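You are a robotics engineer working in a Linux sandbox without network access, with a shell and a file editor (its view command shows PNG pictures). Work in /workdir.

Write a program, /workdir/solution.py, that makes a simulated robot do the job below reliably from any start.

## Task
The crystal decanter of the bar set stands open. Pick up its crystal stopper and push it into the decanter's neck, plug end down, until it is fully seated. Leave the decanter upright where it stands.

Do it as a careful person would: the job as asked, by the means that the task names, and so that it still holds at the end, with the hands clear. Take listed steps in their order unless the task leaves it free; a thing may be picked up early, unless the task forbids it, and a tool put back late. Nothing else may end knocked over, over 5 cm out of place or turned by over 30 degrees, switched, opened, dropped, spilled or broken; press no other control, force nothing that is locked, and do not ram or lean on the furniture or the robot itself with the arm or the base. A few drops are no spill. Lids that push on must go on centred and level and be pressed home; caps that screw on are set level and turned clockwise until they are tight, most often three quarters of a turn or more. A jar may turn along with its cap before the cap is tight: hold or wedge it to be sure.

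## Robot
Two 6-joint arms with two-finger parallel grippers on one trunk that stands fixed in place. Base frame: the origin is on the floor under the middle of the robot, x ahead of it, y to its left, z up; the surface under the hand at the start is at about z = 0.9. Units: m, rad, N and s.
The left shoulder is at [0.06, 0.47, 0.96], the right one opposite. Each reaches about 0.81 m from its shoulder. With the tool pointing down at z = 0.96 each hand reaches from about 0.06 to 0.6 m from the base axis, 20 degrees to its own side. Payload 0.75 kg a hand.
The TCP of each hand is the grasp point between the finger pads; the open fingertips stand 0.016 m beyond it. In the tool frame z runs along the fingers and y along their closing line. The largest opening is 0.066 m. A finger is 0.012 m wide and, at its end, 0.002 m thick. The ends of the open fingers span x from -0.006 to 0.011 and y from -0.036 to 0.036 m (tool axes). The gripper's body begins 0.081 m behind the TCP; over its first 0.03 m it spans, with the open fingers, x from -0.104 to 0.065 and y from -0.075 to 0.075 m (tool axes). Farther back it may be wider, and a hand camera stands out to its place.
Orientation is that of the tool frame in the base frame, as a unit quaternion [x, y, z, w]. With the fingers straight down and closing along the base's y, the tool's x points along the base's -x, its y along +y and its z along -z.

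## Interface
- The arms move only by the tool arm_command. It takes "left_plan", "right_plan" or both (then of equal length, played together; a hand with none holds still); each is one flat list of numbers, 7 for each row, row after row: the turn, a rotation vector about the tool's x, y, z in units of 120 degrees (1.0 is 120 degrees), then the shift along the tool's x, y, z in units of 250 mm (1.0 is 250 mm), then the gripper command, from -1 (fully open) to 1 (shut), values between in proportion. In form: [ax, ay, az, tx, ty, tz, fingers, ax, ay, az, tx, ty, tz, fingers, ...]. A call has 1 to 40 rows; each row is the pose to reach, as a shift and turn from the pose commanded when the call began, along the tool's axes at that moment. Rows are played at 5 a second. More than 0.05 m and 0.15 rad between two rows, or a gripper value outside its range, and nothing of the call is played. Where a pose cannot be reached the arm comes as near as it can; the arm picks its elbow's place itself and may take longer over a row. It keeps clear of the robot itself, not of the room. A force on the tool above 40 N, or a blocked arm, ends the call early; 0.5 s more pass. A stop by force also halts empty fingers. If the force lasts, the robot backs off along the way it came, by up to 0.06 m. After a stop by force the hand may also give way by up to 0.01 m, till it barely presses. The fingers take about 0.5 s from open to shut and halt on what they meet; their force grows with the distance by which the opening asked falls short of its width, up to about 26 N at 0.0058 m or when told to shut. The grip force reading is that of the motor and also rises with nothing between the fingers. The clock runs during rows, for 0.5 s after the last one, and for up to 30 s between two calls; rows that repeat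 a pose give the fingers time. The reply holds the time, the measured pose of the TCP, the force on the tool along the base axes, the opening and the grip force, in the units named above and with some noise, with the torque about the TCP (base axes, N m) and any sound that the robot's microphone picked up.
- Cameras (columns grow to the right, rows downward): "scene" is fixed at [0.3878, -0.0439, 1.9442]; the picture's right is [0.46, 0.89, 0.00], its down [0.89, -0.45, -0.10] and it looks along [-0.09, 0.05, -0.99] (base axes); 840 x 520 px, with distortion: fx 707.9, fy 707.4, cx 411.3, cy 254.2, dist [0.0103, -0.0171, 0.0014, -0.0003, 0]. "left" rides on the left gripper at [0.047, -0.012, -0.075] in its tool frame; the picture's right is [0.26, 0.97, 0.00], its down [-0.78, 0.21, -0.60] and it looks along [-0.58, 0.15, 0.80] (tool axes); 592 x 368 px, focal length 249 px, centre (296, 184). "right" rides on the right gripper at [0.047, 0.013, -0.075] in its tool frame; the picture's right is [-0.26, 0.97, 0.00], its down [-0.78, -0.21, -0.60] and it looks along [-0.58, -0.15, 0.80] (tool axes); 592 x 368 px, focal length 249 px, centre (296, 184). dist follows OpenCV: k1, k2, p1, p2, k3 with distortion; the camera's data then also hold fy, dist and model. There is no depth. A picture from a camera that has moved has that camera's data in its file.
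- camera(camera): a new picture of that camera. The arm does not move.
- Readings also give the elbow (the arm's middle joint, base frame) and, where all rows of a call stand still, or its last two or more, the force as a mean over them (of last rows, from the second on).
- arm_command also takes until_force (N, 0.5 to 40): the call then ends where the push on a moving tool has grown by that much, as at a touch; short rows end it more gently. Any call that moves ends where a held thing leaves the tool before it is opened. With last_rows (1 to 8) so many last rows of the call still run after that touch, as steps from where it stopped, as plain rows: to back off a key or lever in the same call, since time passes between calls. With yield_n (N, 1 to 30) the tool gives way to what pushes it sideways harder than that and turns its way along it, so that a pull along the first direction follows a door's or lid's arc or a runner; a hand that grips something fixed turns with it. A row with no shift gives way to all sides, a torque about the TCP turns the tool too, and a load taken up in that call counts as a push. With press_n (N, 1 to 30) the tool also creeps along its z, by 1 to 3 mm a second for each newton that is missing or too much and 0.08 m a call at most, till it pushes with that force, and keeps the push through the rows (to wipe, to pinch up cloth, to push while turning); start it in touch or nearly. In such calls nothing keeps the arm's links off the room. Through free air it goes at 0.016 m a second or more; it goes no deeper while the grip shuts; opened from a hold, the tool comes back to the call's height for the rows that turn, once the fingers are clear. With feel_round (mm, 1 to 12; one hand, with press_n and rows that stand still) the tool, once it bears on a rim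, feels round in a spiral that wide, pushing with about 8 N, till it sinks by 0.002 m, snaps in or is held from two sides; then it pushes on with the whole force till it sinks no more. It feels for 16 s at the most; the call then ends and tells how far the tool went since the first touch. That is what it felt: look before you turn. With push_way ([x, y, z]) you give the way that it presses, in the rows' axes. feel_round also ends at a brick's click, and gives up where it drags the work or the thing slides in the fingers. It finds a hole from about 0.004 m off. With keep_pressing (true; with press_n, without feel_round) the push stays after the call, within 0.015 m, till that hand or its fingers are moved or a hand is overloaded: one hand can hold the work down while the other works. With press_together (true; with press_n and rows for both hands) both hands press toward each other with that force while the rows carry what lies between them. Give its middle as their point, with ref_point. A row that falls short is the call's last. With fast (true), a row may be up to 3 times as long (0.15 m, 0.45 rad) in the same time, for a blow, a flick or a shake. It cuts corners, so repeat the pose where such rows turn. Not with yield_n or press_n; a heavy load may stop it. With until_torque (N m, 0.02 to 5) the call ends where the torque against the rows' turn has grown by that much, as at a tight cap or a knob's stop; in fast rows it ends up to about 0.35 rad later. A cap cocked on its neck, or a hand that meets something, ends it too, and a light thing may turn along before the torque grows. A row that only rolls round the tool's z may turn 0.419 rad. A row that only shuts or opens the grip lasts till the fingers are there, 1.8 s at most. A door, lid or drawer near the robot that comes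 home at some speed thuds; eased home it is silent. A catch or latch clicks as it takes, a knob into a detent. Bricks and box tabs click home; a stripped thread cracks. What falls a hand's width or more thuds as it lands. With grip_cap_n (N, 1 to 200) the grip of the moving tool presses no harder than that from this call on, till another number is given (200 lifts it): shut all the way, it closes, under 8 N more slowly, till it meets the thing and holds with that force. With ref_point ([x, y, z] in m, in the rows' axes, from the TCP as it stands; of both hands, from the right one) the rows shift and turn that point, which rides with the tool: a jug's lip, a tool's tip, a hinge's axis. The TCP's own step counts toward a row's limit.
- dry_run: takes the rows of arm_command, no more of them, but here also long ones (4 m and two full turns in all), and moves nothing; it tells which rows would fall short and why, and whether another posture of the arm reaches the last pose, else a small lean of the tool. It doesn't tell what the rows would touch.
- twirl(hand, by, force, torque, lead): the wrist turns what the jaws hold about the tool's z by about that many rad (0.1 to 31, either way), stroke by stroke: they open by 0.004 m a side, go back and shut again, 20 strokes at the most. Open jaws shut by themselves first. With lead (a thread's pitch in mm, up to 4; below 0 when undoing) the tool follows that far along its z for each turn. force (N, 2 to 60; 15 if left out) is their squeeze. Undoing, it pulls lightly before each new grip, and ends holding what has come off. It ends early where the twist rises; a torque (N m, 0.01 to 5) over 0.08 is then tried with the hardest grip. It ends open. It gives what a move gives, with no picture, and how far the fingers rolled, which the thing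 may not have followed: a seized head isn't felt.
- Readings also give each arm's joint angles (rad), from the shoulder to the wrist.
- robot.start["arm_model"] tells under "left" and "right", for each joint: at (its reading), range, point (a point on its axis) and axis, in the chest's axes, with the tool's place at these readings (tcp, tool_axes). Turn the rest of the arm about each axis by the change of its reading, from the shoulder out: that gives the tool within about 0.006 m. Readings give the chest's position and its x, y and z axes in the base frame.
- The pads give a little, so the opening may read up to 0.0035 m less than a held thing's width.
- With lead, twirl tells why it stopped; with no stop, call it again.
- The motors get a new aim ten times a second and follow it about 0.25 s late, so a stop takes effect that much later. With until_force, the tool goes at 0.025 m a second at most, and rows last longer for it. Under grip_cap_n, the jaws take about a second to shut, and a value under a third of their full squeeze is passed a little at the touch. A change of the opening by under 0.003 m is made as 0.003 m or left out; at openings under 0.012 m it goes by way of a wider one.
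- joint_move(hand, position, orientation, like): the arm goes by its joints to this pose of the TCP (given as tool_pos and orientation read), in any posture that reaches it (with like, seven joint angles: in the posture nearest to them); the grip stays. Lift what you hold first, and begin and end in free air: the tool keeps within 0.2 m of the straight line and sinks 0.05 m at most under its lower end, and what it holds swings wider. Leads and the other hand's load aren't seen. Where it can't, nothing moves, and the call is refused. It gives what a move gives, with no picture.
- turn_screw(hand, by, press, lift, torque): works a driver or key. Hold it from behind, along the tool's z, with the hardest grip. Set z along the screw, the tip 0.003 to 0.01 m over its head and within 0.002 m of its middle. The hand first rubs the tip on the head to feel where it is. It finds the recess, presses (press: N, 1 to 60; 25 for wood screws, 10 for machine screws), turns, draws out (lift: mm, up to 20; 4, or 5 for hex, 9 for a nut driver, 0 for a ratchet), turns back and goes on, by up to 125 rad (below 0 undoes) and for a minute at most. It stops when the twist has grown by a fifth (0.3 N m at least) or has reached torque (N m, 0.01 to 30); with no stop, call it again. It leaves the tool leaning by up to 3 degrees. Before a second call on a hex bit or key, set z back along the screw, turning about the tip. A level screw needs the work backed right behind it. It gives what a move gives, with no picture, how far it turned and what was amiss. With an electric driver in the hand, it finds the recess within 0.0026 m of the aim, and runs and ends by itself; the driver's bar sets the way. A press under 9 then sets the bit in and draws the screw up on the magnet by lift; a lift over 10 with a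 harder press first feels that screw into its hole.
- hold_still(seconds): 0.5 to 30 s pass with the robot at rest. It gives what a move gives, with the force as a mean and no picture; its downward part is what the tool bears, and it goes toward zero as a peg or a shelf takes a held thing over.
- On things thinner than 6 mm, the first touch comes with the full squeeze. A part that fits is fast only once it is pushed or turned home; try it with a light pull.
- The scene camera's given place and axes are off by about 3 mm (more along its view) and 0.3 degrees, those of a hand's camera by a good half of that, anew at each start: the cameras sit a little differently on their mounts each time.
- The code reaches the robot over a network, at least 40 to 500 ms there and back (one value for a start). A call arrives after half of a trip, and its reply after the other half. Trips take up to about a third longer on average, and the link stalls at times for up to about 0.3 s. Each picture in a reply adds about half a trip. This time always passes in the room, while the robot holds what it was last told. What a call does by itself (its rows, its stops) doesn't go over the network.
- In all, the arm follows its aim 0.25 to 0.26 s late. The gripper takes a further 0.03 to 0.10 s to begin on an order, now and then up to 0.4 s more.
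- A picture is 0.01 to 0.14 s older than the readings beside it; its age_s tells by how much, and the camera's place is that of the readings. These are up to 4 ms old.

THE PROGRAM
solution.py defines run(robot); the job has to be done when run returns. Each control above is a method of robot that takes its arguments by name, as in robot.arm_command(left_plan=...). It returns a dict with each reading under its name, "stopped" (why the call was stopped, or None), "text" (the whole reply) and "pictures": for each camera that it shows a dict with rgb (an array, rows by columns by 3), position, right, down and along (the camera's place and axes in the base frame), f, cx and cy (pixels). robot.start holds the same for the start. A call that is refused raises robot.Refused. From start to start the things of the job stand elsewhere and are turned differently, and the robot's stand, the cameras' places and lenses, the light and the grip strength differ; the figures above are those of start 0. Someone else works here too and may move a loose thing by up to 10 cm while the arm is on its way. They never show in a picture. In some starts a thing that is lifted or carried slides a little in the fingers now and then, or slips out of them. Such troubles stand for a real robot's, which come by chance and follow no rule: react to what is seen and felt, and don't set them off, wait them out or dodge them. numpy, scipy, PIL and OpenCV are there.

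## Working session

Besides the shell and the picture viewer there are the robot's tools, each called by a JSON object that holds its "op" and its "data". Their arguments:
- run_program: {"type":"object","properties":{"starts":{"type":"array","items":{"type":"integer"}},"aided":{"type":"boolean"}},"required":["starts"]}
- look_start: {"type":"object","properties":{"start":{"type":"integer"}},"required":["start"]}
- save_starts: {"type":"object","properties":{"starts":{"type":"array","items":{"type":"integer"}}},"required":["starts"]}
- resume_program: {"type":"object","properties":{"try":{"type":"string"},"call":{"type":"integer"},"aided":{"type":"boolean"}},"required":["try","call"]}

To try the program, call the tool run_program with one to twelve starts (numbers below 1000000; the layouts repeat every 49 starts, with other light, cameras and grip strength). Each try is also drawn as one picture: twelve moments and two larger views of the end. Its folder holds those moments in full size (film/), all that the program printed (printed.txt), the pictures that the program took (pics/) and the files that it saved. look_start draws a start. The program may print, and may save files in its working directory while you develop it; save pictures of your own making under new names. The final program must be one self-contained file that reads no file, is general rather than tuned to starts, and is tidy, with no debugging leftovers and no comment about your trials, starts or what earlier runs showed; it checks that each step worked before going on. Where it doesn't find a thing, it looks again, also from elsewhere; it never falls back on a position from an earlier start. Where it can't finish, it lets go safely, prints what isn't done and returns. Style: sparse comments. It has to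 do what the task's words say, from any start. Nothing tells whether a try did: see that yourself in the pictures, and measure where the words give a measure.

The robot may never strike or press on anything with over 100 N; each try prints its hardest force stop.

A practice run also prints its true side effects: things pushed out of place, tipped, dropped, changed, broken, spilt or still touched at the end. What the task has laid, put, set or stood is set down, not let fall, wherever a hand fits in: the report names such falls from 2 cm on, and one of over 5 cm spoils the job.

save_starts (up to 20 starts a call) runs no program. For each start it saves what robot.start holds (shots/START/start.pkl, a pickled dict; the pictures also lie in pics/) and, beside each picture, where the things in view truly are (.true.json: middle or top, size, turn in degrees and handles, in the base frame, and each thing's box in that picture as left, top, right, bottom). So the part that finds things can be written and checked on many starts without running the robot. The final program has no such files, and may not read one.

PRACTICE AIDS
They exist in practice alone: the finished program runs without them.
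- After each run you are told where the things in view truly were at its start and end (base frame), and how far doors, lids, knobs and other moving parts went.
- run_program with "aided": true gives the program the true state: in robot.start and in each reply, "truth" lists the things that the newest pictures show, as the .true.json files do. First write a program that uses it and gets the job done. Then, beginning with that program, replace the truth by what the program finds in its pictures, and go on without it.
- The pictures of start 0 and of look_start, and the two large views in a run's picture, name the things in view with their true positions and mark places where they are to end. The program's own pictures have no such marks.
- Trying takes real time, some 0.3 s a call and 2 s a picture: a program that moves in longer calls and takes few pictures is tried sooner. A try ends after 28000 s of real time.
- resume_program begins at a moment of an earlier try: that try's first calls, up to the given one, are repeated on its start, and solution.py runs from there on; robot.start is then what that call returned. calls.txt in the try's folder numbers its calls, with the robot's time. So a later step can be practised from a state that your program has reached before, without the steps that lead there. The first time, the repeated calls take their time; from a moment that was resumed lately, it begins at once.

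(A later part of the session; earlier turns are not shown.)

```bash
cd /workdir && sed -n 25,45p src/e_plan.py && cat src/a_geom.py src/b_vision.py
```

```text
class Room:
    """What is known of the table: the decanter, the loose stopper, bare wood and clutter."""

    def __init__(self):
        self.decanter = self.stopper = None
        self.failed_grasps = []
        self.bare = self.inland = self.uncluttered = np.ones(GRID.shape[:2])

    def chart(self, view):
        """Map the bare wood round the decanter, the table's edge before it and the clutter beyond it."""
        pixels = view.project(GRID)
        ours = np.ones_like(view.clear)
        for shape, place in ((DECANTER, self.decanter), (STOPPER, self.stopper)):
            if place is not None:
                view.cover(ours, shape, place)
        ours = sample(cv2.erode(ours, np.ones((7, 7))), pixels) < 0.5
        wood = sample(view.wood * (1 - view.busy), pixels, cv2.BORDER_CONSTANT) > 0.5
        near = (norm(GRID - self.decanter[:3, 3]) < 0.12) & (GRID[..., 0] > self.decanter[0, 3] - 0.04)
        hue = sample(blur(view.tones, 2), pixels)[..., 2]
"""Put the crystal stopper into the decanter and press it home."""
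import copy
import itertools
import re
from collections import namedtuple
from functools import cached_property

import cv2
import numpy as np
from scipy.optimize import least_squares
from scipy.spatial.transform import Rotation

TABLE = 0.9
WORK_CENTRE, WORK_REACH = (0.44, 0.02), (0.28, 0.52)
CELL = 0.005
GRID = np.dstack([*np.mgrid[0.1:0.9:CELL, -0.6:0.6:CELL], np.full((160, 240), TABLE)])
MID_TABLE = GRID[40:90, 60:180].reshape(-1, 3)
AHEAD, LEFT, UP = np.eye(3)
MM = 0.001
DEG = np.pi / 180


class Trouble(Exception):
    """A step did not work out."""


# ---------------------------------------------------------------- geometry

def rot(vector):
    return cv2.Rodrigues(np.asarray(vector, float))[0]


def rotvec(matrix):
    return Rotation.from_matrix(matrix[:3, :3]).as_rotvec()


def about(axis, angles):
    angles, cross = np.asarray(angles)[..., None, None], np.cross(np.eye(3), axis)
    return np.eye(3) + np.sin(angles) * cross + (1 - np.cos(angles)) * (cross @ cross)


def pose(place=(0, 0, 0), axes=np.eye(3)):
    matrix = np.zeros(np.broadcast_shapes(np.shape(place)[:-1], axes.shape[:-2]) + (4, 4))
    matrix[..., :3, :3], matrix[..., :3, 3], matrix[..., 3, 3] = axes, place, 1
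    return matrix


def inv(matrix):
    return pose(-matrix[:3, :3].T @ matrix[:3, 3], matrix[:3, :3].T)


def apply(matrix, points):
    return np.asarray(points) @ matrix[:3, :3].T + matrix[:3, 3]


def turned(axis, angles):
    return pose(axes=about(axis, angles))


def shifted(matrix, by):
    return pose(by) @ matrix


def twist(step, centre):
    """The motion that turns by step[3:] about centre and shifts by step[:3]."""
    turn = rot(step[3:])
    return pose(centre - turn @ centre + step[:3], turn)


def backed(tool, by):
    return tool @ pose(-UP * by)


def lean_of(matrix):
    return np.arccos(np.clip(matrix[..., 2, 2], -1, 1))


def norm(vectors):
    return np.linalg.norm(vectors, axis=-1)


def combinations(*ranges):
    return np.array(list(itertools.product(*ranges))).T


def circle(z, radius):
    angles = np.arange(24) * np.pi / 12
    return np.c_[radius * np.cos(angles), radius * np.sin(angles), np.full(24, z)] * MM


def square(z, half, chamfer):
    corner = np.array([[half, half - chamfer, z], [half - chamfer, half, z]]) * MM
    return np.vstack([corner @ rot(UP * k * np.pi / 2).T for k in range(4)])


# Convex parts, with the origin in the middle of the foot.
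STOPPER = [
    np.vstack([circle(0, 12.5), circle(1.8, 13.3), circle(24, 13.8)]),
    np.vstack([circle(24, 13.8), circle(31.5, 18.3)]),
    np.vstack([square(31.5, 20.3, 2), square(41, 30.5, 4.7), square(56.3, 30.5, 4.7), square(63.5, 23.6, 3.6)]),
]
DECANTER = [
    np.vstack([square(0, 42, 4), square(3, 44, 4), square(148, 44, 4), square(150.4, 41.6, 3), circle(164, 22.7)]),
    np.vstack([circle(164, 22.7), circle(170.7, 18.1)]),
    np.vstack([circle(170.7, 18.1), circle(177, 18.1)]),
    np.vstack([circle(177, 18.1), circle(182.2, 27.3), circle(187.2, 28.3), circle(189, 23.8)]),
]
HEAD = 0.0487
HEAD_WIDTH = 0.061
LIP = 0.189
SEAT_DEPTH = 0.0218
QUARTERS = turned(UP, np.arange(4) * np.pi / 2)
# The outline of an open finger as the hand's camera sees it, in the tool frame.
FINGER = np.array([[11.6, 54.3, -10], [8.5, 33.6, 17.5], [-2.4, 33.5, 18.6], [-18.4, 37.7, -30]]) * MM


def resting(lean, step, span=360, roll=0):
    """Poses on the table with this lean, every step degrees of yaw, the middle of the head over the origin."""
    place = turned(LEFT, lean * DEG) @ turned(UP, roll * DEG) @ pose(-UP * HEAD)
    place = shifted(place, UP * (TABLE - apply(place, np.vstack(STOPPER))[:, 2].min()))
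    return turned(UP, np.arange(0, span, step) * DEG) @ place


UPRIGHT = resting(0, 7.5, 90)
# Upright; on its top; on the plug and an edge of the head; on a side of the head; on the plug and a corner.
RESTS = [UPRIGHT, resting(180, 7.5, 90), resting(66.3, 7.5), resting(90, 7.5), resting(56, 7.5, roll=45)]


# ---------------------------------------------------------------- vision

Hull = namedtuple("Hull", "starts ends lengths outward offsets")


def sample(image, pixels, outside=cv2.BORDER_REPLICATE):
    pixels = pixels.astype(np.float32)
    return cv2.remap(image, pixels[..., 0], pixels[..., 1], cv2.INTER_LINEAR, borderMode=outside)


def blur(image, sigma):
    return cv2.GaussianBlur(image, (0, 0), sigma)


class View:
    """A picture free of distortion, and the pose of its camera."""

    def __init__(self, picture):
        self.rgb = np.ascontiguousarray(picture["rgb"])
        self.focal = np.array([picture["f"], picture.get("fy", picture["f"])])
        self.centre = np.array([picture["cx"], picture["cy"]]) - 0.5
        if np.any(picture.get("dist", 0)):
            lens = np.diag([*self.focal, 1.0])
            lens[:2, 2] = self.centre
            maps = cv2.initUndistortRectifyMap(lens, np.asarray(picture["dist"], float), None, lens,
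                                               self.rgb.shape[1::-1], cv2.CV_32FC1)
            self.rgb = cv2.remap(self.rgb, *maps, cv2.INTER_CUBIC, borderMode=cv2.BORDER_REPLICATE)
        axes = np.column_stack([picture["right"], picture["down"], picture["along"]])
        self.pose, self.placed = pose(picture["position"], Rotation.from_matrix(axes).as_matrix()), False
        self.clear = np.zeros(self.rgb.shape[:2], np.float32)
        self.clear[3:-3, 3:-3] = 1

    def project(self, points):
        local = (np.asarray(points) - self.pose[:3, 3]) @ self.pose[:3, :3]
        return local[..., :2] / np.maximum(local[..., 2:], MM) * self.focal + self.centre

    def shows(self, pixels):
        return sample(self.clear, np.atleast_2d(pixels)[None], cv2.BORDER_CONSTANT)[0] > 0.5

    def cover(self, mask, shape, place):
        """Blank the shape's silhouette, with a small margin, in a mask of this view."""
        for part in shape:
            hull = cv2.convexHull(self.project(apply(place, part)).clip(-5000, 5000).astype(np.int32))
            cv2.fillConvexPoly(mask, hull, 0)
            cv2.polylines(mask, [hull], True, 0, 7)
        return mask

    def silhouette(self, shape, place):
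        return self.cover(np.ones_like(self.clear), shape, place) == 0

    def without(self, shape, place):
        view = copy.copy(self)
        view.clear = self.cover(self.clear.copy(), shape, place)
        return view

    @cached_property
    def tones(self):
        """Brightness and two colour contrasts, on a log scale."""
        red, green, blue = cv2.split(np.log(self.rgb.astype(np.float32) + 12))
        return blur(cv2.merge([(red + green + blue) / 3, 2.5 * (red - blue), 2.5 * green - 1.25 * (red + blue)]), 0.6)

    @cached_property
    def borders(self):
        return border_maps(self)

    @cached_property
    def busy(self):
        grey = self.tones[..., 0]
        return (cv2.morphologyEx(grey, cv2.MORPH_GRADIENT, np.ones((3, 3))) > 0.2).astype(np.float32)

    @cached_property
    def wood_tone(self):
        """The table's usual tones under this camera's colour cast."""
        pixels = self.project(MID_TABLE)
        tones = sample(self.tones, pixels[None])[0]
        brown = self.shows(pixels) & (tones[:, 1] > 0.3)
        return np.median(tones[brown] if brown.any() else tones, axis=0)

    @cached_property
    def wood(self):
        shade, warmth, tint = cv2.split(blur(self.tones, 1) - self.wood_tone)
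        alike = (shade > -1.2) & (shade < 0.8) & (warmth > -1.15) & (np.abs(tint) < 0.35)
        return cv2.erode(alike * self.clear, np.ones((5, 5)))


def contrast(first, second):
    step = np.sqrt(np.square(first - second).sum(-1))
    return step / (step + 0.35)


def border_evidence(inner, outer, farther, farthest):
    """High at an edge that has calm ground outside it."""
    return contrast(inner, outer) - 0.5 * contrast(outer, farther) - 0.2 * contrast(farther, farthest)


def outline(shape, view, place, step=2.0):
    """Points along the silhouette, in the world, and their outward normals in the picture."""
    hulls = []
    for part in shape:
        corners = apply(place, part)
        pixels = view.project(corners)
        order = cv2.convexHull(pixels.astype(np.float32), returnPoints=False)[:, 0]
        after = np.roll(order, -1)
        sides = pixels[after] - pixels[order]
        lengths = norm(sides) + 1e-9
        outward = sides[:, ::-1] * [1, -1] / lengths[:, None]
        hulls.append(Hull(corners[order], corners[after], lengths, outward, (pixels[order] * outward).sum(1)))
    points, normals = [], []
    for own in hulls:
        starts, ends, lengths, outward, _ = own
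        run = np.r_[0, np.cumsum(lengths)]
        marks = np.arange(step / 2, run[-1], max(step, run[-1] / 600))
        side = np.searchsorted(run, marks) - 1
        along = starts[side] + (ends - starts)[side] * ((marks - run[side]) / lengths[side])[:, None]
        beside = view.project(along) + 0.7 * outward[side]
        free = np.ones(len(marks), bool)
        for other in hulls:
            if other is not own:
                free &= (beside @ other.outward.T - other.offsets).max(1) > 0
        points.append(along[free])
        normals.append(outward[side][free])
    return np.vstack(points), np.vstack(normals)


class Edges:
    """The evidence across an outline in some views, and how each degree of freedom moves that outline."""
    STEP = 0.5

    def __init__(self, trace, views, place, freedom, centre, reach):
        self.offsets = np.arange(-reach, reach + self.STEP, self.STEP)
        line = np.arange(-reach - 1, reach + 5 + self.STEP, self.STEP)
        profiles, slopes, self.total = [], [], 0
        for view in views:
            points, normals = trace(view, place)
            self.total += len(points)
            pixels = view.project(points)
            seen = view.shows(pixels)
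            if seen.sum() < 3:
                continue
            points, normals, pixels = points[seen], normals[seen], pixels[seen]
            tones = sample(view.tones, pixels[:, None] + normals[:, None] * line[:, None])
            count = len(self.offsets)
            profiles.append(border_evidence(*(tones[:, k:k + count] for k in (0, 4, 8, 12))))
            moved = points + 0.01 * (freedom[:, None, :3] + np.cross(freedom[:, None, 3:], points - centre))
            slopes.append(100 * ((view.project(moved) - pixels) * normals).sum(-1).T)
        self.profiles = np.vstack(profiles or [np.zeros((1, len(self.offsets)), np.float32)])
        self.slopes = np.vstack(slopes or [np.zeros((1, len(freedom)))])

    def scores(self, steps, slack=0):
        profiles = cv2.dilate(self.profiles, np.ones((1, 2 * slack + 1)))
        index = np.rint((steps @ self.slopes.T - self.offsets[0]) / self.STEP).astype(int)
        return profiles[np.arange(len(profiles)), index.clip(0, len(self.offsets) - 1)].mean(-1)

    def climb(self, step, spent, widths):
        """Mean shift to the nearest peak, against a prior of which spent is used up already."""
        weights = np.maximum(self.profiles, 0) ** 2
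        for width in widths:
            near = weights * np.exp(-0.5 * ((self.offsets - (self.slopes @ step)[:, None]) / width) ** 2)
            mass = near.sum(1) + 1e-9
            trust = mass / (mass + 0.1 * width) / width ** 2 * 0.15
            system = self.slopes.T * trust
            step = np.linalg.solve(system @ self.slopes + np.eye(len(step)),
                                   system @ (near @ self.offsets / mass) - spent)
        return step


def fit(trace, views, place, freedom, centre):
    """Move place by the rows of freedom (twists about centre, one sigma each) till the outline meets the edges."""
    freedom = np.asarray(freedom, float)
    spent = np.zeros(len(freedom))
    draws = np.random.default_rng(0).normal(size=(3000, len(freedom)))
    widest = np.percentile(norm(Edges(trace, views, place, freedom, centre, 1).slopes), 80)
    for spread in (1, 0.3, 0):
        reach = int(np.clip(3 * widest * spread, 6, 70))
        edges = Edges(trace, views, twist(spent @ freedom, centre) @ place, freedom, centre, reach)
        steps = np.zeros((1, len(freedom)))
        if spread:
            tries = draws * spread
            merit = edges.scores(tries, slack=max(1, reach // 8)) - 0.004 * np.square(tries + spent).sum(1)
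            steps = np.vstack([steps, tries[np.argsort(-merit)[:6]]])
        widths = np.geomspace(max(1.5, reach / 10), 0.8, 14)
        steps = np.array([edges.climb(step, spent, widths) for step in steps])
        merit = edges.scores(steps) - 0.002 * np.square(steps + spent).sum(1)
        spent = spent + steps[merit.argmax()]
    score = edges.scores(steps)[merit.argmax()] * min(1, len(edges.profiles) / np.clip(edges.total / 2, 1, 80))
    return twist(spent @ freedom, centre) @ place, float(score)


def freedoms(x=0, y=0, z=0, roll=0, pitch=0, yaw=0, axes=np.eye(3)):
    """Independent spreads in millimetres and degrees, along and about the given axes."""
    spreads = np.array([x * MM, y * MM, z * MM, roll * DEG, pitch * DEG, yaw * DEG])
    return (np.diag(spreads) @ np.kron(np.eye(2), axes.T))[spreads > 0]


def middle_of(shape, place):
    return apply(place, UP * (HEAD if shape is STOPPER else 0.55 * LIP))


def fit_shape(shape, views, place, freedom):
    return fit(lambda view, at: outline(shape, view, at), views, place, freedom, middle_of(shape, place))


def finger_edges(view, tool):
    points, normals = [], []
    for side in (1, -1):
        chain = apply(tool, FINGER * [1, side, 1])
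        for start, end, count in zip(chain, chain[1:], (30, 16, 30)):
            points.append(start + (end - start) * np.linspace(0.1, 0.9, count)[:, None])
            run = view.project(end) - view.project(start)
            normals.append(np.tile(side * run[::-1] * [-1, 1] / norm(run), (count, 1)))
    return np.vstack(points), np.vstack(normals)
```

```bash
cd /workdir && cat src/c_search.py; cat build.sh dbg.py dbg7.py ed.py; ls runs | tail -30
```

```text
def border_maps(view):
    """Evidence of a border at each pixel, for sixteen outward directions."""
    height, width = view.clear.shape
    maps = np.zeros((16, height, width), np.float32)
    for k in range(16):
        way = np.array([np.cos(k * np.pi / 8), np.sin(k * np.pi / 8)])
        layers = [cv2.warpAffine(view.tones, np.c_[np.eye(2), -way * offset], (width, height),
                                 borderMode=cv2.BORDER_REPLICATE) for offset in (-1, 1, 3, 5)]
        maps[k] = cv2.dilate(border_evidence(*layers), np.ones((3, 3))) * view.clear
    return maps


def glassiness(shape, view, place):
    """From 0 to 1: the inside of the silhouette is full of fine edges and greyer than the table."""
    rim = view.project(outline(shape, view, place)[0])
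    inside = np.vstack([rim.mean(0) + (rim - rim.mean(0)) * share for share in (0.3, 0.5, 0.7, 0.85)])
    inside = inside[view.shows(inside)][None]
    if inside.shape[1] < 20:
        return 0.0
    busy = sample(view.busy, inside).mean()
    greyer = view.wood_tone[1] - np.median(sample(view.tones, inside)[..., 1])
    return float(np.clip((busy - 0.12) / 0.25, 0, 1) * np.clip(greyer / 0.22, 0, 1))


def openness(shape, view, place):
    """The share of plain wood in the ground round the shape."""
    ring = view.project(np.vstack([circle(0, 75), circle(0, 95)]) + place[:3, 3])
    ring = ring[view.without(shape, place).shows(ring)][None]
    return float(sample(view.wood * (blur(view.busy, 2) < 0.1), ring).mean()) if ring.size else 0.0


def search(shape, view, rests, centre=WORK_CENTRE, reach=WORK_REACH, keep=8):
    """Slide the shape, in each of its resting poses, over a part of the table; the best fits come first."""
    maps, found = view.borders, []
    height, width = view.clear.shape
    cell = 0.04
    steps = np.array(list(itertools.product((np.arange(16) - 7.5) * cell / 16, repeat=2)), np.float32)
    for x, y in itertools.product(*(mid + np.arange(cell / 2 - half, half, cell) for mid, half in zip(centre, reach))):
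        middle = middle_of(shape, shifted(rests[0], (x, y, 0)))
        depth = apply(inv(view.pose), middle)[2]
        pixels = view.project(middle + np.c_[2 * steps, np.zeros(len(steps))])
        if depth < 0.08 or (sample(view.busy, pixels[None])[0] * view.shows(pixels)).mean() < 0.04:
            continue
        best = (-1, None)
        for rest in rests:
            place = shifted(rest, (x, y, 0))
            points, normals = outline(shape, view, place, step=max(2, 0.004 * view.focal[0] / depth))
            pixels = view.project(points)
            slopes = np.array([view.project(points + way * MM) - pixels for way in np.eye(3)[:2]]) / MM
            moved = (pixels.ravel() + 0.5).astype(np.float32) + steps @ slopes.reshape(2, -1).astype(np.float32)
            moved = moved.astype(np.int32)
            layer = np.rint(np.arctan2(normals[:, 1], normals[:, 0]) * 8 / np.pi).astype(np.int32) % 16
            scores = maps.take((layer * height + moved[:, 1::2].clip(0, height - 1)) * width
                               + moved[:, ::2].clip(0, width - 1)).mean(1)
            if scores.max() > best[0]:
                best = scores.max(), shifted(place, (*steps[scores.argmax()], 0))
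        found.append((best[1], best[0] * glassiness(shape, view, best[1])))
    fits = [fit_shape(shape, [view], place, freedoms(2, 2, yaw=3)) for place, _ in ranked(found)[:keep]]
    return ranked((place, score * glassiness(shape, view, place)) for place, score in fits)


def ranked(fits):
    return sorted(fits, key=lambda item: -item[1])


def identify(shape, views, families, spot):
    """The pose near a spot that the views bear out best, of those that the first view suggests."""
    def judged(place, freedom, weight=1.0):
        place, score = fit_shape(shape, views, place, freedom)
        if shape is DECANTER:
            weight = min(1.0, max(openness(shape, view, place) for view in views) / 0.7)
        return place, weight * score * glassiness(shape, views[0], place)

    fits = ranked(judged(place, freedoms(2, 2, yaw=2)) for rests in families
                  for place, _ in search(shape, views[0], rests, spot[:2], (0.04, 0.04), keep=3)[:2])
    if fits and fits[0][1] < 0.33 and shape is STOPPER:
        fits += [judged(place, freedoms(5, 5, 5, 8, 8, 8), 0.85) for place, _ in fits[:6]]
    return ranked(fits + [(None, 0.0)])[0]


def changes(view, before):
    """Where the view differs from an earlier one of a fixed camera."""
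    return norm(blur(view.tones - before.tones, 1)) > 0.2


def newcomers(view, before):
    """Points over the table where something with fine edges has turned up."""
    change, spots = blur(changes(view, before) * cv2.dilate(view.busy, np.ones((5, 5))), 10), []
    peaks = np.argwhere((change == cv2.dilate(change, np.ones((41, 41)))) & (change > 0.2))
    for row, column in sorted(peaks, key=lambda peak: -change[tuple(peak)]):
        ray = view.pose[:3, :3] @ np.r_[((column, row) - view.centre) / view.focal, 1]
        spots.append(view.pose[:3, 3] + ray * (TABLE + 0.03 - view.pose[2, 3]) / ray[2])
    return [spot for spot in spots if (np.abs(spot[:2] - WORK_CENTRE) < WORK_REACH).all()]


def uncovered(shape, place, view, before):
    """How much more of the shape's silhouette is plain wood now than before."""
    inside = view.silhouette(shape, place)
    now, then = ((np.abs(blur(each.tones, 1)[..., 1] - before.wood_tone[1]) < 0.6) & (blur(each.busy, 2) < 0.1)
                 for each in (view, before))
    return (now & ~then)[inside].sum() / max(inside.sum(), 1)


def grain(view, ground, sigma):
    """The wood's grain as the view shows it on a grid of table points, and where it shows wood at all."""
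    pixels = view.project(ground)
    rays = ground - view.pose[:3, 3]
    usable = (rays @ view.pose[:3, 2] > 0.03) & (-rays[..., 2] > 0.22 * norm(rays))
    mask = usable * (sample(view.wood, pixels, cv2.BORDER_CONSTANT) > 0.9).astype(np.float32)
    grey = sample(view.tones[..., 0].copy(), pixels) * mask
    fine, coarse = (blur(grey, s) / (blur(mask, s) + 1e-4) for s in (sigma, 6 * sigma))
    return ((fine - coarse) * mask)[::2, ::2].copy(), mask[::2, ::2]


def grain_matches(view, reference, cell, reach, half=12):
    """Pairs of table points, as the view and the reference place them, and how sharp each pair is along x and y."""
    spot = view.pose[:2, 3] + 0.15 * view.pose[:2, 2]
    axis = np.arange(-0.3, 0.3, cell / 2)
    ground = np.dstack([*np.meshgrid(spot[0] + axis, spot[1] + axis, indexing="ij"), np.full((len(axis),) * 2, TABLE)])
    (own, own_mask), (other, other_mask) = grain(view, ground, 1.6), grain(reference, ground, 1.6)
    ground, margin, rows = ground[::2, ::2], half + reach, []
    covered = np.minimum(*(cv2.blur(mask, (2 * half + 1,) * 2) for mask in (own_mask, other_mask)))
    for i, j in itertools.product(range(margin, len(ground) - margin, int(0.016 / cell)), repeat=2):
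        if covered[i, j] < 0.7:
            continue
        likeness = cv2.matchTemplate(other[i - margin:i + margin + 1, j - margin:j + margin + 1],
                                     own[i - half:i + half + 1, j - half:j + half + 1], cv2.TM_CCOEFF_NORMED)
        a, b = np.unravel_index(likeness.argmax(), likeness.shape)
        if likeness[a, b] < 0.5 or min(a, b) == 0 or max(a, b) == 2 * reach:
            continue
        before, after = likeness[[a - 1, a], [b, b - 1]], likeness[[a + 1, a], [b, b + 1]]
        bend = 2 * likeness[a, b] - before - after + 1e-6
        shift = (np.array([a, b]) - reach + (after - before) / (2 * bend)) * cell
        rows.append([*ground[i, j], *(ground[i, j, :2] + shift), *np.minimum(1, np.sqrt(bend / 0.15))])
    return np.array(rows).reshape(-1, 7)


def register(view, reference, freedom):
    """Match the table's grain with the reference view, moving the view by the rows of freedom (one sigma each).

    Gives the amounts of these motions and their covariance, or None if too little of the grain agrees.
    """
    first, amounts = view.pose, np.zeros(len(freedom))
    eye = first[:3, 3]

    def misses(amounts, rays, pairs, scale):
        moved = twist(amounts @ freedom, eye) @ first
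        turned = rays @ moved[:3, :3].T
        hits = moved[:2, 3] + turned[:, :2] * (TABLE - moved[2, 3]) / np.minimum(turned[:, 2:], -MM)
        miss = ((hits - pairs[:, 3:5]) * pairs[:, 5:]).ravel() / MM
        return np.r_[np.sign(miss) * scale * np.sqrt(np.log1p((miss / scale) ** 2)), amounts]

    levels = [(1.5 * MM, 8, (2, 0.7)), (1.5 * MM, 3, (0.5,))]
    if norm(freedom[:, 3:].ravel()) > 1.2 * DEG:
        levels.insert(0, (2.5 * MM, 20, (10, 4, 1.5)))
    for cell, reach, scales in levels:
        pairs = grain_matches(view, reference, cell, reach)
        rays = apply(inv(view.pose), pairs[:, :3])
        for scale in scales:
            result = least_squares(misses, amounts, args=(rays, pairs, scale))
            amounts = result.x
        view.pose = twist(amounts @ freedom, eye) @ first
    view.pose = first
    agreeing = (norm(result.fun[:2 * len(pairs)].reshape(-1, 2)) < 0.55).sum()
    if agreeing < max(25, 0.55 * len(pairs)) or norm(amounts) > 6:
        return None
    return amounts, np.linalg.inv(result.jac.T @ result.jac)
#!/bin/bash
# usage: build.sh [extra files]  -> solution.py
cat /workdir/src/[a-y]_*.py "$@" > /workdir/solution.py


np.set_printoptions(precision=1,suppress=True,linewidth=200)
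import sys,time,pickle,traceback
_LOG=open('log.txt','w');_pr=print
def log(*a): _pr(*a,file=_LOG,flush=True)
def print(*a): log(*a);_G['said'].append(' '.join(map(str,a)))
def show(P): return np.r_[P[:3,3]*1000,rotvec(P)/DEG]
_G=dict(n=0,ims=[],last='',said=[],views=[],pics=0,T={})
def _wrap(cls,name):
    f=getattr(cls,name)
    def g(self,*a,**k):
        _G['job']=self
        log('==',name,'t',_G.get('t'),'call',_G['n'],*[x.name if isinstance(x,Hand) else ((x[:3,3]*1000,int(lean_of(x)/DEG+.5)) if getattr(x,'shape',0)==(4,4) else '') for x in a])
        _G['said'].append(name[:3]+''.join(x.name[0].upper() for x in a if isinstance(x,Hand)))
        return f(self,*a,**k)
    setattr(cls,name,g)
for _n in ('pick','set_down','insert','press','survey','on_decanter','nudge'):
    if hasattr(Job,_n): _wrap(Job,_n)
_fs=fit_shape
def fit_shape(shape,views,place,freedom):
    P,sc=_fs(shape,views,place,freedom)
    who=sys._getframe(1).f_code.co_name
    if who=='fit_stopper': who=sys._getframe(2).f_code.co_name
    if who not in ('<listcomp>','search','refit','judged','check_hold','<genexpr>','identify','on_decanter'):
        log('  fit',who,'D' if shape is DECANTER else 'S','%.2f'%sc,show(P)[:3],'d',np.r_[(P-place)[:3,3]*1000,rotvec(P@inv(place))/DEG])
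        _draw(views[0],shape,P,'%s %.2f'%(who,sc))
    return P,sc
def _draw(v,shape,P,t):
    im=v.rgb.copy();uv=v.project(outline(shape,v,P,4)[0])
    for p,ok in zip(uv,v.shows(uv)): cv2.circle(im,(int(np.clip(p[0],-9,999)+.5),int(np.clip(p[1],-9,999)+.5)),1,(0,255,0) if ok else (255,0,255),-1)
    im=cv2.resize(im,(444,276),interpolation=cv2.INTER_AREA);cv2.putText(im,'%d %s'%(len(_G['ims']),t),(3,270),0,.5,(255,255,0),1,cv2.LINE_AA);_G['ims'].append(im);log('   tile',len(_G['ims'])-1,'pic',_G['pics'])
_rk=ranked
def ranked(f):
    R=_rk(f)
    if sys._getframe(1).f_code.co_name=='check_hold': _G['hs']=R[0][1]
    if sys._getframe(1).f_code.co_name=='on_decanter': _G['os']=R[0][1]
    return R
_se=search
def search(shape,view,rests,*a,**k):
    t=time.time();F=_se(shape,view,rests,*a,**k);(a or k) or log('  search %.1fs'%(time.time()-t),[('%.2f'%s,(P[:2,3]*1000).round().tolist(),int(lean_of(P)/DEG)) for P,s in F[:4]]);return F
_id=identify
def identify(shape,views,families,spot):
    R=[_id(shape,views,[f],spot) for f in families];P,sc=ranked(R)[0]
    log('  identify','S' if shape is STOPPER else 'D',spot*1000,['%.2f'%s for _,s in R],*([] if P is None else [middle_of(shape,P)*1000,int(lean_of(P)/DEG+.5)]))
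    if P is not None: _draw(views[0],shape,P,'ident %.2f'%sc)
    return P,sc
_od=Job.on_decanter
def _on(self):
    ins=self.inspect;V=[]
    self.inspect=lambda t,**k:(V.append(ins(t,**k)),V[-1])[1]
    P=_od(self);del self.inspect
    if P is None: log('  on_decanter: none %.2f'%_G.get('os',-1))
    else:
        v=V[-1].without(DECANTER,self.room.decanter);log('  on_decanter %.2f gl %.2f depth %.1f lean %.1f'%(_fs(STOPPER,[v],P,freedoms(.1,.1))[1],glassiness(STOPPER,V[-1],P),self.room.depth(P)*1000,lean_of(P)/DEG),show(P));_draw(v,STOPPER,P,'on')
    return P
Job.on_decanter=_on
_lk=Hand.look
def _look(self,reference=None):
    h0=self.held;t0=self.tool;v=_lk(self,reference)
    log('  look',self.name,'placed' if v.placed else ('-' if reference is None else 'NOT PLACED'),step_between(t0,self.tool)/np.repeat([MM,DEG],3),*(['held %.2f d'%_G['hs'],(apply(self.held,UP*HEAD)-apply(h0,UP*HEAD))*1000,rotvec(self.held@inv(h0))/DEG,'at',show(self.tool@self.held)[:3]] if h0 is not None else []))
    if h0 is not None: _draw(v,STOPPER,self.tool@self.held,'held %.2f'%_G['hs'])
    j=_G.get('job')
    _G['views'].append(dict(pic=_G['pics'],pose=v.pose,placed=v.placed,hand=self.name,q=self.q,error=self.error,tool=self.tool,held=self.held,held0=h0,width=self.width,truth=_G['T'],who=sys._getframe(1).f_code.co_name,decanter=j and j.room.decanter,stopper=j and j.room.stopper))
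    return v
Hand.look=_look
_st=Hand.settle
def _settle(self,tool,*a,**k):
    c=_G['n'];_st(self,tool,*a,**k);log('  settle',_G['n']-c,show(inv(tool)@self.tool))
Hand.settle=_settle
class _Spy:
    def __init__(s,r): s._r=r
    def __getattr__(s,k): return getattr(s._r,k)
    def _truth(s,r):
        T={t['name']:t for t in r.get('truth',[])};_G['T']=T
        o=' '.join('%s %s y%s t%s'%(k[8:11],T[k]['centre'],T[k].get('yaw'),T[k].get('tilt')) for k in ('crystal stopper','crystal decanter') if k in T)
        if 'crystal stopper' in T: _G['sto']=T['crystal stopper']['centre'],T['crystal stopper']['tilt']
        if o and o!=_G['last']: log('    TRUE',o);_G['last']=o
    def camera(s,**k):
        r=s._r.camera(**k);'heard' in r['text'] and log('    camera',r['text'][-80:]);_G['n']+=1;_G['pics']+=1;s._truth(r);return r
    def arm_command(s,**k):
        r=s._r.arm_command(**k);_G['n']+=1;_G['t']=r['clock']
        n='left' if 'left_plan' in k else 'right'
        extra=[l for l in r['text'].split('\n') if not l.startswith(('left','right','clock','chest','stops so')) or 'of reach' in l]
        who=[];f=sys._getframe(1)
        while f: who.append(f.f_code.co_name);f=f.f_back
        if extra or norm(np.array(r[n+'_wrist_force']))>22 or 'press' in who or 'release' in who or sys._getframe(3).f_locals.get('touching') or 'rise' in who: log('    call',_G['n'],'t',r['clock'],r[n+'_tool_pos'],r[n+'_wrist_force'],r[n+'_width'],'elbow',r[n+'_joint angles'][3],'<'.join(who[2:5]),' | '.join(extra)[:300])
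        if 'insert' in who and sys._getframe(3).f_locals.get('touching'): _G['said'].append('v')
        _G['said']+=re.findall('heard: (pop|thud)',r['text'])
        return r
_run=run
def run(robot):
    s=_Spy(robot);s._truth(robot.start)
    try: _run(s)
    finally:
        ims=_G['ims'];_pr('; '.join(_G['said']),'|',_G.get('sto'))
        pickle.dump(_G['views'],open('views.pkl','wb'))
        if ims:
            ims=ims+[ims[0]*0]*(-len(ims)%4)
            cv2.imwrite('fits.jpg',np.vstack([np.hstack(ims[i:i+4]) for i in range(0,len(ims),4)])[...,::-1])


_fol=Hand.follow
def _ff(self,path,touching=False):
    who=[];f=sys._getframe(1)
    while f: who.append(f.f_code.co_name);f=f.f_back
    if self.held is None or _G.get('forced') or 'insert' not in who or 'move' not in who or 'park' in who: return _fol(self,path,touching)
    rng=np.random.default_rng(int(abs(self.q.sum())*1e6))
    if 'travel' in who and rng.random()<0.4: return _fol(self,path,touching)
    _G['forced']=1;k=int(len(path)*rng.uniform(.3,1))+1
    _fol(self,path[:k]);_G['said'].append('DROP%s'%(np.round(self.load[:3,3],2).tolist(),));log('DROP')
    self.set_grip(OPEN);self.grip=SHUT;self.play([self.command]*5)
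    raise Trouble('forced slip')
Hand.follow=_ff
def sub(f,a,b,n=1):
    f='/workdir/src/'+f if '/' not in f and f[1]=='_' else f
    s=open(f).read();assert s.count(a)>=1,(f,a);assert n==0 or s.count(a)==n,(f,a,s.count(a));open(f,'w').write(s.replace(a,b))
def block(f,a,b,new):
    f='/workdir/src/'+f
    s=open(f).read();i=s.index(a);j=s.index(b,i) if b else len(s);open(f,'w').write(s[:i]+new+s[j:])
A,E_,J,V,C,G='d_arm.py','e_plan.py','f_job.py','b_vision.py','c_search.py','a_geom.py'
051_start41
051_start44
051_start8
052_start20
052_start4
052_start46
053_start297
053_start298
053_start299
053_start300
053_start309
053_start314
053_start317
053_start319
053_start326
053_start330
053_start333
053_start340
054_start0
054_start11
054_start15
054_start16
054_start18
054_start19
054_start2
054_start22
054_start24
054_start26
054_start5
054_start7
```

```bash
cd /workdir && grep -v "^    call\|tile" runs/054_start7/log.txt | cut -c1-200 | sed -n 1,140p | grep -n "==\|on_dec\|Trouble\|DROP\|TRUE\|identify" | head -70; grep -n "heard" runs/054_start7/log.txt | cut -c1-250 | head
```

```text
1:    TRUE sto [0.38, 0.2, 0.932] y-90.0 t0 dec [0.409, -0.085, 0.994] y-173.0 t0
2:== survey t None call 0
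6:  identify D [ 408.7  -75.2 1004. ] ['0.22'] [ 410.9  -81.2 1004. ] 0
9:  identify S [381.1 204.  948.7] ['0.38', '0.17', '0.17', '0.18', '0.19'] [381.2 203.8 948.7] 0
10:== pick t 36.0 call 10 left (array([ 0. ,  0. , 48.7]), 155)
20:Trouble: the stopper slipped out of the fingers.
21:    TRUE sto [0.378, 0.203, 0.932] y-90.0 t0 dec [0.409, -0.085, 0.994] y-173.0 t0
22:== survey t 69.1 call 26
26:  identify D [ 408.8  -75.3 1004. ] ['0.33'] [ 410.   -80.8 1004. ] 0
28:  identify S [360.9 195.1 930. ] ['0.40', '0.18', '0.18', '0.18', '0.19'] [379.1 206.6 948.7] 0
29:== pick t 98.2 call 36 left (array([ 0. ,  0. , 48.7]), 155)
39:    TRUE sto [0.375, 0.203, 0.965] y-91.0 t1 dec [0.409, -0.085, 0.994] y-173.0 t0
41:== set_down t 122.9 call 49 left (array([370., 120., 900.]), 0)
42:Trouble: the stopper slipped out of the fingers.
43:    TRUE sto [0.366, 0.133, 0.932] y-129.0 t0 dec [0.409, -0.085, 0.994] y-173.0 t0
44:== survey t 134.8 call 54
48:  identify D [ 408.9  -76.3 1004. ] ['0.33'] [ 409.9  -80.8 1004. ] 0
50:  identify S [365.9  99.8 930. ] ['0.39', '0.18', '0.21', '0.20', '0.16'] [366.7 137.2 948.7] 0
51:== pick t 165.3 call 64 right (array([ 0. ,  0. , 48.7]), 140)
61:    TRUE sto [0.366, 0.133, 0.963] y-128.0 t1 dec [0.409, -0.085, 0.994] y-173.0 t0
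63:== insert t 203.5 call 81 right
64:DROP
65:Trouble: forced slip.
66:    TRUE sto [0.341, -0.007, 0.924] y-128.0 t65 dec [0.409, -0.085, 0.994] y-173.0 t0
67:== survey t 219.1 call 88
68:    TRUE dec [0.409, -0.085, 0.994] y-173.0 t0
70:    TRUE sto [0.341, -0.007, 0.924] y-128.0 t65 dec [0.409, -0.085, 0.994] y-173.0 t0
73:  identify D [ 408.9  -75.2 1004. ] ['0.29'] [ 410.3  -79.3 1004. ] 0
75:  identify S [333.8  -6.9 930. ] ['0.21', '0.16', '0.39', '0.32', '0.28'] [333.3 -14.5 931. ] 66
76:== nudge t 245.3 call 97
78:    TRUE sto [0.291, -0.023, 0.924] y-85.0 t65 dec [0.409, -0.085, 0.994] y-173.0 t0
79:== survey t 284.3 call 106
80:    TRUE dec [0.409, -0.085, 0.994] y-173.0 t0
82:    TRUE sto [0.291, -0.023, 0.924] y-85.0 t65 dec [0.409, -0.085, 0.994] y-173.0 t0
84:  identify D [ 408.7  -75.2 1004. ] ['0.32'] [ 410.2  -79.6 1004. ] 0
86:  identify S [296.4  -7.  930. ] ['0.18', '0.19', '0.41', '0.33', '0.22'] [294.6 -34.2 931. ] 66
87:== pick t 305.3 call 113 left (array([ 0. , -0. , 48.7]), 80)
97:    TRUE sto [0.29, -0.022, 0.951] y-87.0 t67 dec [0.409, -0.085, 0.994] y-173.0 t0
99:    TRUE sto [0.29, -0.023, 0.952] y-87.0 t67 dec [0.409, -0.085, 0.994] y-173.0 t0
100:== set_down t 339.3 call 127 left (array([332.3, 231.4, 911.5]), 66)
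101:    TRUE sto [0.318, 0.252, 0.985] y120.0 t63 dec [0.409, -0.085, 0.994] y-173.0 t0
103:    TRUE sto [0.32, 0.252, 0.924] y119.0 t65 dec [0.409, -0.085, 0.994] y-173.0 t0
104:== survey t 369.7 call 139
107:  identify D [ 408.8  -75.3 1004. ] ['0.32'] [ 410.4  -79.5 1004. ] 0
109:  identify S [311.  277.3 930. ] ['0.20', '0.18', '0.40', '0.33', '0.21'] [313.4 269.3 931. ] 66
110:== pick t 392.7 call 146 left (array([ 0. ,  0. , 48.7]), 140)
120:    TRUE sto [0.317, 0.253, 0.958] y119.0 t65 dec [0.409, -0.085, 0.994] y-173.0 t0
122:    TRUE sto [0.318, 0.253, 0.959] y119.0 t65 dec [0.409, -0.085, 0.994] y-173.0 t0
123:== set_down t 420.3 call 158 left (array([340., 150., 900.]), 0)
124:    TRUE sto [0.338, 0.144, 0.987] y-120.0 t2 dec [0.409, -0.085, 0.994] y-173.0 t0
126:    TRUE sto [0.341, 0.144, 0.932] y-119.0 t0 dec [0.409, -0.085, 0.994] y-173.0 t0
127:== pick t 454.9 call 170 right (array([ 0. ,  0. , 48.7]), 140)
137:    TRUE sto [0.342, 0.145, 0.936] y-118.0 t21 dec [0.409, -0.085, 0.994] y-173.0 t0
139:    TRUE sto [0.334, 0.118, 0.924] y-137.0 t65 dec [0.409, -0.085, 0.994] y-173.0 t0
140:== insert t 491.8 call 186 right
97:    call 83 t 210.6 [0.3602, 0.0155, 1.1353] [9.3, 16.5, 4.5] 0.0659 elbow 0.93 set_grip<_ff<move heard: thud
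276:    call 232 t 610.3 [0.3832, -0.1061, 1.1348] [-4.4, -7.8, -10.6] 0.0605 elbow 1.503 bear_down<press<g heard: snap | stopped in row 12 (right hand): the force on the tool changed by as much as was asked; the commanded pose now lies on the row's 
```

```bash
cd /workdir && grep -v "tile" runs/054_start16/log.txt | cut -c1-220 | sed -n 1,75p
```

```text
    TRUE sto [0.43, 0.15, 0.932] y-90.0 t0 dec [0.458, -0.137, 0.994] y8.0 t0
== survey t None call 0
  search 1.9s [('0.29', [449.0, -137.0], 0), ('0.29', [449.0, -137.0], 0), ('0.13', [679.0, 95.0], 0), ('0.12', [677.0, 94.0], 0)]
  look right placed [-9.  -1.6  4.1  1.9  0.8 -0.8]
  identify D [ 449.5 -137.  1004. ] ['0.34'] [ 449.8 -137.  1004. ] 0
  search 5.5s [('0.44', [423.0, 151.0], 0), ('0.24', [439.0, 129.0], 66), ('0.22', [718.0, 102.0], 180), ('0.22', [716.0, 223.0], 0)]
  look left placed [-7.8  1.8  2.2  0.7 -0.6 -1.3]
  identify S [423.3 151.4 948.7] ['0.44', '0.13', '0.17', '0.14', '0.19'] [423.3 151.4 948.7] 0
== pick t 22.1 call 7 left (array([ 0. ,  0. , 48.7]), 155)
  look left placed [ 0.  -1.  -1.3 -0.3  0.1 -0.4]
  fit pick S 0.41 [423.5 151.6 900. ] d [ 0.3  0.2  0.   0.   0.  -0.1]
  settle 2 [ 1.1  0.1  3.  -0.3  0.1 -0.1]
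  look left placed [ 0.1 -0.3 -0.5 -0.1  0.   0. ]
  fit pick S 0.43 [423.5 151.2 900. ] d [-0.1 -0.4  0.   0.   0.  -0.4]
  settle 1 [-0.1 -0.6  0.6  0.3 -0.1  0.6]
  look left - [0. 0. 0. 0. 0. 0.]
  fit pick S 0.49 [422.9 151.3 901.3] d [-0.6  0.   1.3  0.   0.  -0. ]
  settle 1 [-0.4 -0.  -1.3  0.2 -0.2 -0.1]
    TRUE sto [0.428, 0.152, 0.961] y-90.0 t2 dec [0.458, -0.137, 0.994] y8.0 t0
  look left - [0. 0. 0. 0. 0. 0.] held 0.50 d [-0.2  0.4 -0.2] [ 0.4  0.1 -0.4] at [420.2 154.  930.3]
== set_down t 41.8 call 20 left (array([400.,  90., 900.]), 0)
    TRUE sto [0.408, 0.088, 0.988] y-134.0 t1 dec [0.458, -0.137, 0.994] y8.0 t0
  look left placed [ 0.1 -0.2 -0.4  0.   0.  -0. ] held 0.45 d [-0.   0.2  0.2] [ 0.  -0.2 -0.2] at [401.3  89.8 956.9]
    call 24 t 51.4 [0.4093, 0.0896, 0.9494] [-1.7, 1.2, 11.4] 0.0602 elbow 1.604 follow<_ff<line 
    call 26 t 55.2 [0.4089, 0.0896, 0.9495] [-0.3, 1.3, 0.6] 0.0661 elbow 1.604 set_grip<release<set_down 
    call 27 t 56.6 [0.4078, 0.0912, 0.9544] [-0.3, -0.8, -9.3] 0.0661 elbow 1.595 follow<_ff<line 
    call 28 t 58.3 [0.4092, 0.0889, 0.972] [0.9, 0.3, -9.0] 0.0661 elbow 1.555 follow<_ff<line 
    call 29 t 59.9 [0.4081, 0.0896, 0.9933] [0.4, -0.8, -8.8] 0.0661 elbow 1.511 follow<_ff<line 
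    call 30 t 61.5 [0.3986, 0.0982, 1.0202] [2.3, -0.8, -8.2] 0.0661 elbow 1.506 follow<_ff<line 
    TRUE sto [0.409, 0.087, 0.932] y-135.0 t0 dec [0.458, -0.137, 0.994] y8.0 t0
== pick t 61.5 call 31 right (array([ 0. ,  0. , 48.7]), 140)
  look right placed [-1.6  3.8  0.9  0.  -0.1  0. ]
  fit pick S 0.45 [402.2  89.5 900. ] d [ 2.2 -0.5  0.   0.   0.   0.4]
    call 37 t 79.0 [0.3832, 0.0597, 0.988] [-9.5, -19.7, -3.4] 0.0661 elbow 1.199 follow<_ff<line 
  settle 2 [ 0.8 -0.3  0.  -0.   0.3  0. ]
  look right placed [-0.2  0.2 -0.6 -0.   0.   0. ]
  fit pick S 0.42 [402.   89.7 900. ] d [-0.2  0.2  0.   0.   0.  -0.1]
  settle 1 [-0.5 -0.1  0.3  0.2  0.1  0.2]
  look right - [0. 0. 0. 0. 0. 0.]
  fit pick S 0.47 [401.5  89.1 901.4] d [-0.5 -0.7  1.4  0.   0.   0.1]
    call 41 t 83.5 [0.4091, 0.0861, 0.943] [-11.7, -20.2, -0.6] 0.0661 elbow 1.052 follow<_ff<line 
  settle 1 [ 1.6 -0.   0.4 -0.1  0.1 -0. ]
    TRUE sto [0.409, 0.087, 0.956] y-135.0 t2 dec [0.458, -0.137, 0.994] y8.0 t0
  look right - [0. 0. 0. 0. 0. 0.] held 0.44 d [-0.4 -0.1 -0.1] [-0.4  0.1 -0.1] at [400.3  87.9 925.3]
== insert t 87.5 call 45 right
    call 46 t 90.9 [0.4242, -0.0105, 1.0839] [-3.3, -4.4, -3.0] 0.0 elbow 0.993 follow<_ff<move stopped in row 8 (right hand): the held thing left the tool; the commanded pose is now the measured one
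Trouble: the stopper slipped out of the fingers.
    call 47 t 92.3 [0.4233, -0.0102, 1.0954] [-14.9, -19.4, -12.0] 0.0 elbow 0.942 follow<_ff<line 
    call 48 t 93.9 [0.4247, -0.0109, 1.1135] [-15.5, -19.9, -12.8] 0.0 elbow 0.846 follow<_ff<line 
    call 49 t 96.0 [0.4177, -0.0196, 1.136] [1.2, 0.7, -7.0] 0.0 elbow 0.766 follow<_ff<line 
    TRUE sto [0.347, 0.009, 0.932] y23.0 t180 dec [0.458, -0.137, 0.994] y8.0 t0
== survey t 96.0 call 50
    TRUE dec [0.458, -0.137, 0.994] y8.0 t0
  search 1.8s [('0.31', [450.0, -137.0], 0), ('0.30', [450.0, -137.0], 0), ('0.14', [680.0, 95.0], 0), ('0.12', [678.0, 95.0], 0)]
    TRUE sto [0.347, 0.009, 0.932] y23.0 t180 dec [0.458, -0.137, 0.994] y8.0 t0
  look right placed [ 0.1 -0.7 -0.3 -0.1 -0.   0. ]
  identify D [ 449.6 -137.4 1004. ] ['0.33'] [ 449.7 -136.6 1004. ] 0
  look right placed [-1.2  1.2  0.5  0.4 -0.1  0.2]
  identify S [344.3   4.7 930. ] ['0.14', '0.34', '0.20', '0.16', '0.16'] [339.5   9.6 914.8] 180
== pick t 114.9 call 57 left (array([11. ,  0. , 39.5]), 50)
  look left placed [-1.1 -0.3  0.3 -0.1 -0.1  0. ]
  fit pick S 0.45 [339.2   9.8 963.5] d [-0.3  0.2  0.   0.   0.   0. ]
    call 63 t 133.6 [0.2973, -0.0126, 0.955] [5.2, -29.1, 0.5] 0.0661 elbow 0.904 follow<_ff<line 
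  settle 3 [ 3.4  2.3  3.8 -0.9 -0.4  0.2]
  look left placed [-0.3 -0.5  0.7 -0.   0.  -0. ]
  fit pick S 0.44 [339.1   9.5 963.5] d [-0.1 -0.3  0.  -0.   0.  -0. ]
    call 66 t 137.3 [0.3193, -0.0037, 0.9415] [5.3, -29.6, -0.5] 0.0661 elbow 0.976 follow<_ff<line 
    call 67 t 138.5 [0.3175, -0.0047, 0.9411] [5.7, -28.7, -1.4] 0.0661 elbow 0.979 follow<_ff<line 
  settle 3 [ 0.3  0.4 -0.2  0.  -0.1  0.5]
  look left - [0. 0. 0. 0. 0. 0.]
  fit pick S 0.41 [338.6   9.2 964.2] d [-0.5 -0.4  0.7  0.   0.   0. ]
  settle 1 [ 0.4 -0.2  1.2  0.3  0.2 -0.2]
    TRUE sto [0.347, 0.011, 0.966] y24.0 t179 dec [0.458, -0.137, 0.994] y8.0 t0
  look left - [0. 0. 0. 0. 0. 0.] held 0.44 d [-0.4  0.3  0.6] [0.6 0.1 0.2] at [338.4  11.2 998.6]
    TRUE sto [0.347, 0.011, 0.967] y24.0 t179 dec [0.458, -0.137, 0.994] y8.0 t0
```

```bash
cd /workdir && grep -v "tile" runs/054_start16/log.txt | cut -c1-220 | sed -n 76,135p
```

```text
== set_down t 145.7 call 74 left (array([430. , 192.4, 941.5]), 102)
    call 75 t 153.3 [0.44, 0.2328, 1.0022] [19.7, -18.3, 1.1] 0.0605 elbow 1.075 follow<_ff<move 
    TRUE sto [0.44, 0.222, 0.993] y-88.0 t101 dec [0.458, -0.137, 0.994] y8.0 t0
  look left placed [ 0.8  1.7 -1.   0.2  0.   0.1] held 0.41 d [ 0.4 -0.   1.2] [ 0.1  1.3 -0.1] at [432.6 192.7 999.8]
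    call 78 t 158.4 [0.437, 0.2322, 0.9449] [-5.5, 3.1, 6.9] 0.0605 elbow 1.257 follow<_ff<line 
    call 80 t 161.8 [0.4374, 0.2327, 0.9454] [3.4, -2.2, -2.7] 0.0661 elbow 1.255 set_grip<release<set_down 
    call 81 t 163.3 [0.4362, 0.2337, 0.9542] [0.1, -0.6, -8.9] 0.0661 elbow 1.237 follow<_ff<line 
    call 82 t 164.7 [0.4385, 0.2325, 0.9684] [-1.3, 0.6, -7.0] 0.0661 elbow 1.203 follow<_ff<line 
    call 83 t 166.3 [0.4383, 0.2336, 0.9891] [0.9, 0.0, -8.7] 0.0661 elbow 1.155 follow<_ff<line 
    call 84 t 168.2 [0.4366, 0.2211, 1.0223] [-17.7, 16.6, -8.4] 0.0661 elbow 1.016 follow<_ff<line 
    TRUE sto [0.438, 0.195, 0.924] y90.0 t65 dec [0.458, -0.137, 0.994] y8.0 t0
== survey t 168.2 call 85
  search 2.1s [('0.32', [449.0, -137.0], 0), ('0.32', [450.0, -137.0], 0), ('0.12', [679.0, 95.0], 0), ('0.12', [717.0, 189.0], 0)]
  look right placed [-0.1 -0.8 -0.6 -0.1 -0.  -0.1]
  identify D [ 449.5 -137.4 1004. ] ['0.32'] [ 449.6 -136.5 1004. ] 0
  look left placed [-0.4  0.3 -0.1 -0.1 -0.   0. ]
  identify S [429.6 204.  930. ] ['0.16', '0.16', '0.41', '0.19', '0.22'] [430.5 212.4 931. ] 66
== pick t 186.8 call 92 left (array([ 0. ,  0. , 48.7]), 145)
  look left placed [ 0.3  0.2 -0.2  0.1  0.   0.1]
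  fit pick S 0.43 [430.2 168.1 911.5] d [-0.3  0.3  0.   0.   0.  -0.5]
  settle 2 [-0.4  0.1  1.2  0.1  0.5 -0.2]
  look left placed [-0.1 -0.3 -0.2 -0.   0.   0. ]
  fit pick S 0.45 [430.5 167.9 911.5] d [ 0.3 -0.2  0.  -0.  -0.   0.4]
  settle 1 [-0.5 -0.7 -0.6  0.1 -0.1  0.6]
  look left - [0. 0. 0. 0. 0. 0.]
  fit pick S 0.46 [430.4 168.2 912. ] d [-0.2  0.3  0.6 -0.   0.  -0.3]
  settle 1 [ 0.4 -0.5  0.2 -0.1 -0.3 -0.2]
    TRUE sto [0.434, 0.196, 0.954] y93.0 t65 dec [0.458, -0.137, 0.994] y8.0 t0
  look left - [0. 0. 0. 0. 0. 0.] held 0.43 d [-0.1 -0.6  0.4] [ 0.   0.9 -0.2] at [426.9 169.6 940.9]
    TRUE sto [0.434, 0.196, 0.955] y93.0 t65 dec [0.458, -0.137, 0.994] y8.0 t0
== set_down t 207.5 call 105 left (array([400.,  90., 900.]), 0)
    call 106 t 216.8 [0.4076, 0.0884, 1.0132] [-22.4, 16.9, -8.5] 0.0605 elbow 0.915 follow<_ff<move 
    TRUE sto [0.407, 0.088, 0.996] y-135.0 t0 dec [0.458, -0.137, 0.994] y8.0 t0
  look left placed [-0.2 -0.1  0.3 -0.   0.  -0.1] held 0.45 d [ 0.1 -0.  -0.1] [-0.2 -0.6  0. ] at [400.7  89.7 964.7]
    call 109 t 221.9 [0.4082, 0.0873, 0.9504] [14.5, -7.1, 17.2] 0.0605 elbow 1.103 follow<_ff<line 
    call 111 t 225.6 [0.4073, 0.0882, 0.9502] [7.3, -5.3, 3.3] 0.0661 elbow 1.103 set_grip<release<set_down 
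    call 112 t 227.0 [0.4054, 0.0895, 0.9544] [-1.8, 1.0, -8.4] 0.0661 elbow 1.091 follow<_ff<line 
    call 113 t 228.6 [0.4074, 0.088, 0.9691] [-1.0, -0.2, -9.1] 0.0661 elbow 1.044 follow<_ff<line 
    call 114 t 230.4 [0.4067, 0.0887, 0.9942] [-0.6, -0.6, -9.0] 0.0661 elbow 1.0 follow<_ff<line 
    call 115 t 232.3 [0.4188, 0.1022, 1.0251] [-21.7, 13.0, -9.1] 0.0661 elbow 0.894 follow<_ff<line 
    TRUE sto [0.407, 0.087, 0.932] y-135.0 t0 dec [0.458, -0.137, 0.994] y8.0 t0
== pick t 232.3 call 116 right (array([ 0. ,  0. , 48.7]), 140)
  look right placed [ 0.7  0.2  0.   0.1 -0.  -0.1]
  fit pick S 0.45 [399.8  89.  900. ] d [-0.2 -1.   0.   0.   0.   0.3]
  settle 3 [ 3.9 -0.5  1.1  0.1  0.8 -0.2]
  look right placed [-0.1  0.2 -0.6  0.   0.   0. ]
  fit pick S 0.44 [399.7  89.1 900. ] d [-0.1  0.2  0.   0.   0.  -0. ]
    call 125 t 253.8 [0.3945, 0.0748, 0.9683] [-10.8, -19.5, -3.0] 0.0661 elbow 1.121 follow<_ff<line 
  settle 1 [-2.2  0.5 -0.8 -0.2 -0.3 -0.3]
  look right - [0. 0. 0. 0. 0. 0.]
  fit pick S 0.46 [399.2  88.4 900.9] d [-0.5 -0.7  0.9  0.   0.  -0.2]
    call 127 t 255.9 [0.4077, 0.0871, 0.9448] [-12.0, -23.1, -2.7] 0.0661 elbow 1.035 follow<_ff<line 
  settle 1 [-1.1 -0.   0.1  0.   0.   0.4]
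    TRUE sto [0.409, 0.09, 0.937] y-135.0 t9 dec [0.458, -0.137, 0.994] y8.0 t0
  look right - [0. 0. 0. 0. 0. 0.] held 0.36 d [11.8  0.2 18.5] [ -1.  -10.    1.1] at [404.1  95.3 906.4]
== set_down t 260.3 call 130 right (array([399.2,  88.4, 900.9]), 0)
    TRUE sto [0.385, 0.053, 0.985] y-135.0 t1 dec [0.458, -0.137, 0.994] y8.0 t0
  look right placed [ 0.3 -0.3  0.2 -0.   0.   0. ] held 0.44 d [-0.  0. -0.] [-0.4  0.   0.2] at [376.9  54.1 954.3]
Trouble: the right arm is at the end of its reach.
    call 134 t 267.4 [0.3869, 0.0522, 1.0288] [2.5, 2.0, -10.0] 0.0602 elbow 0.789 follow<_ff<line 
```

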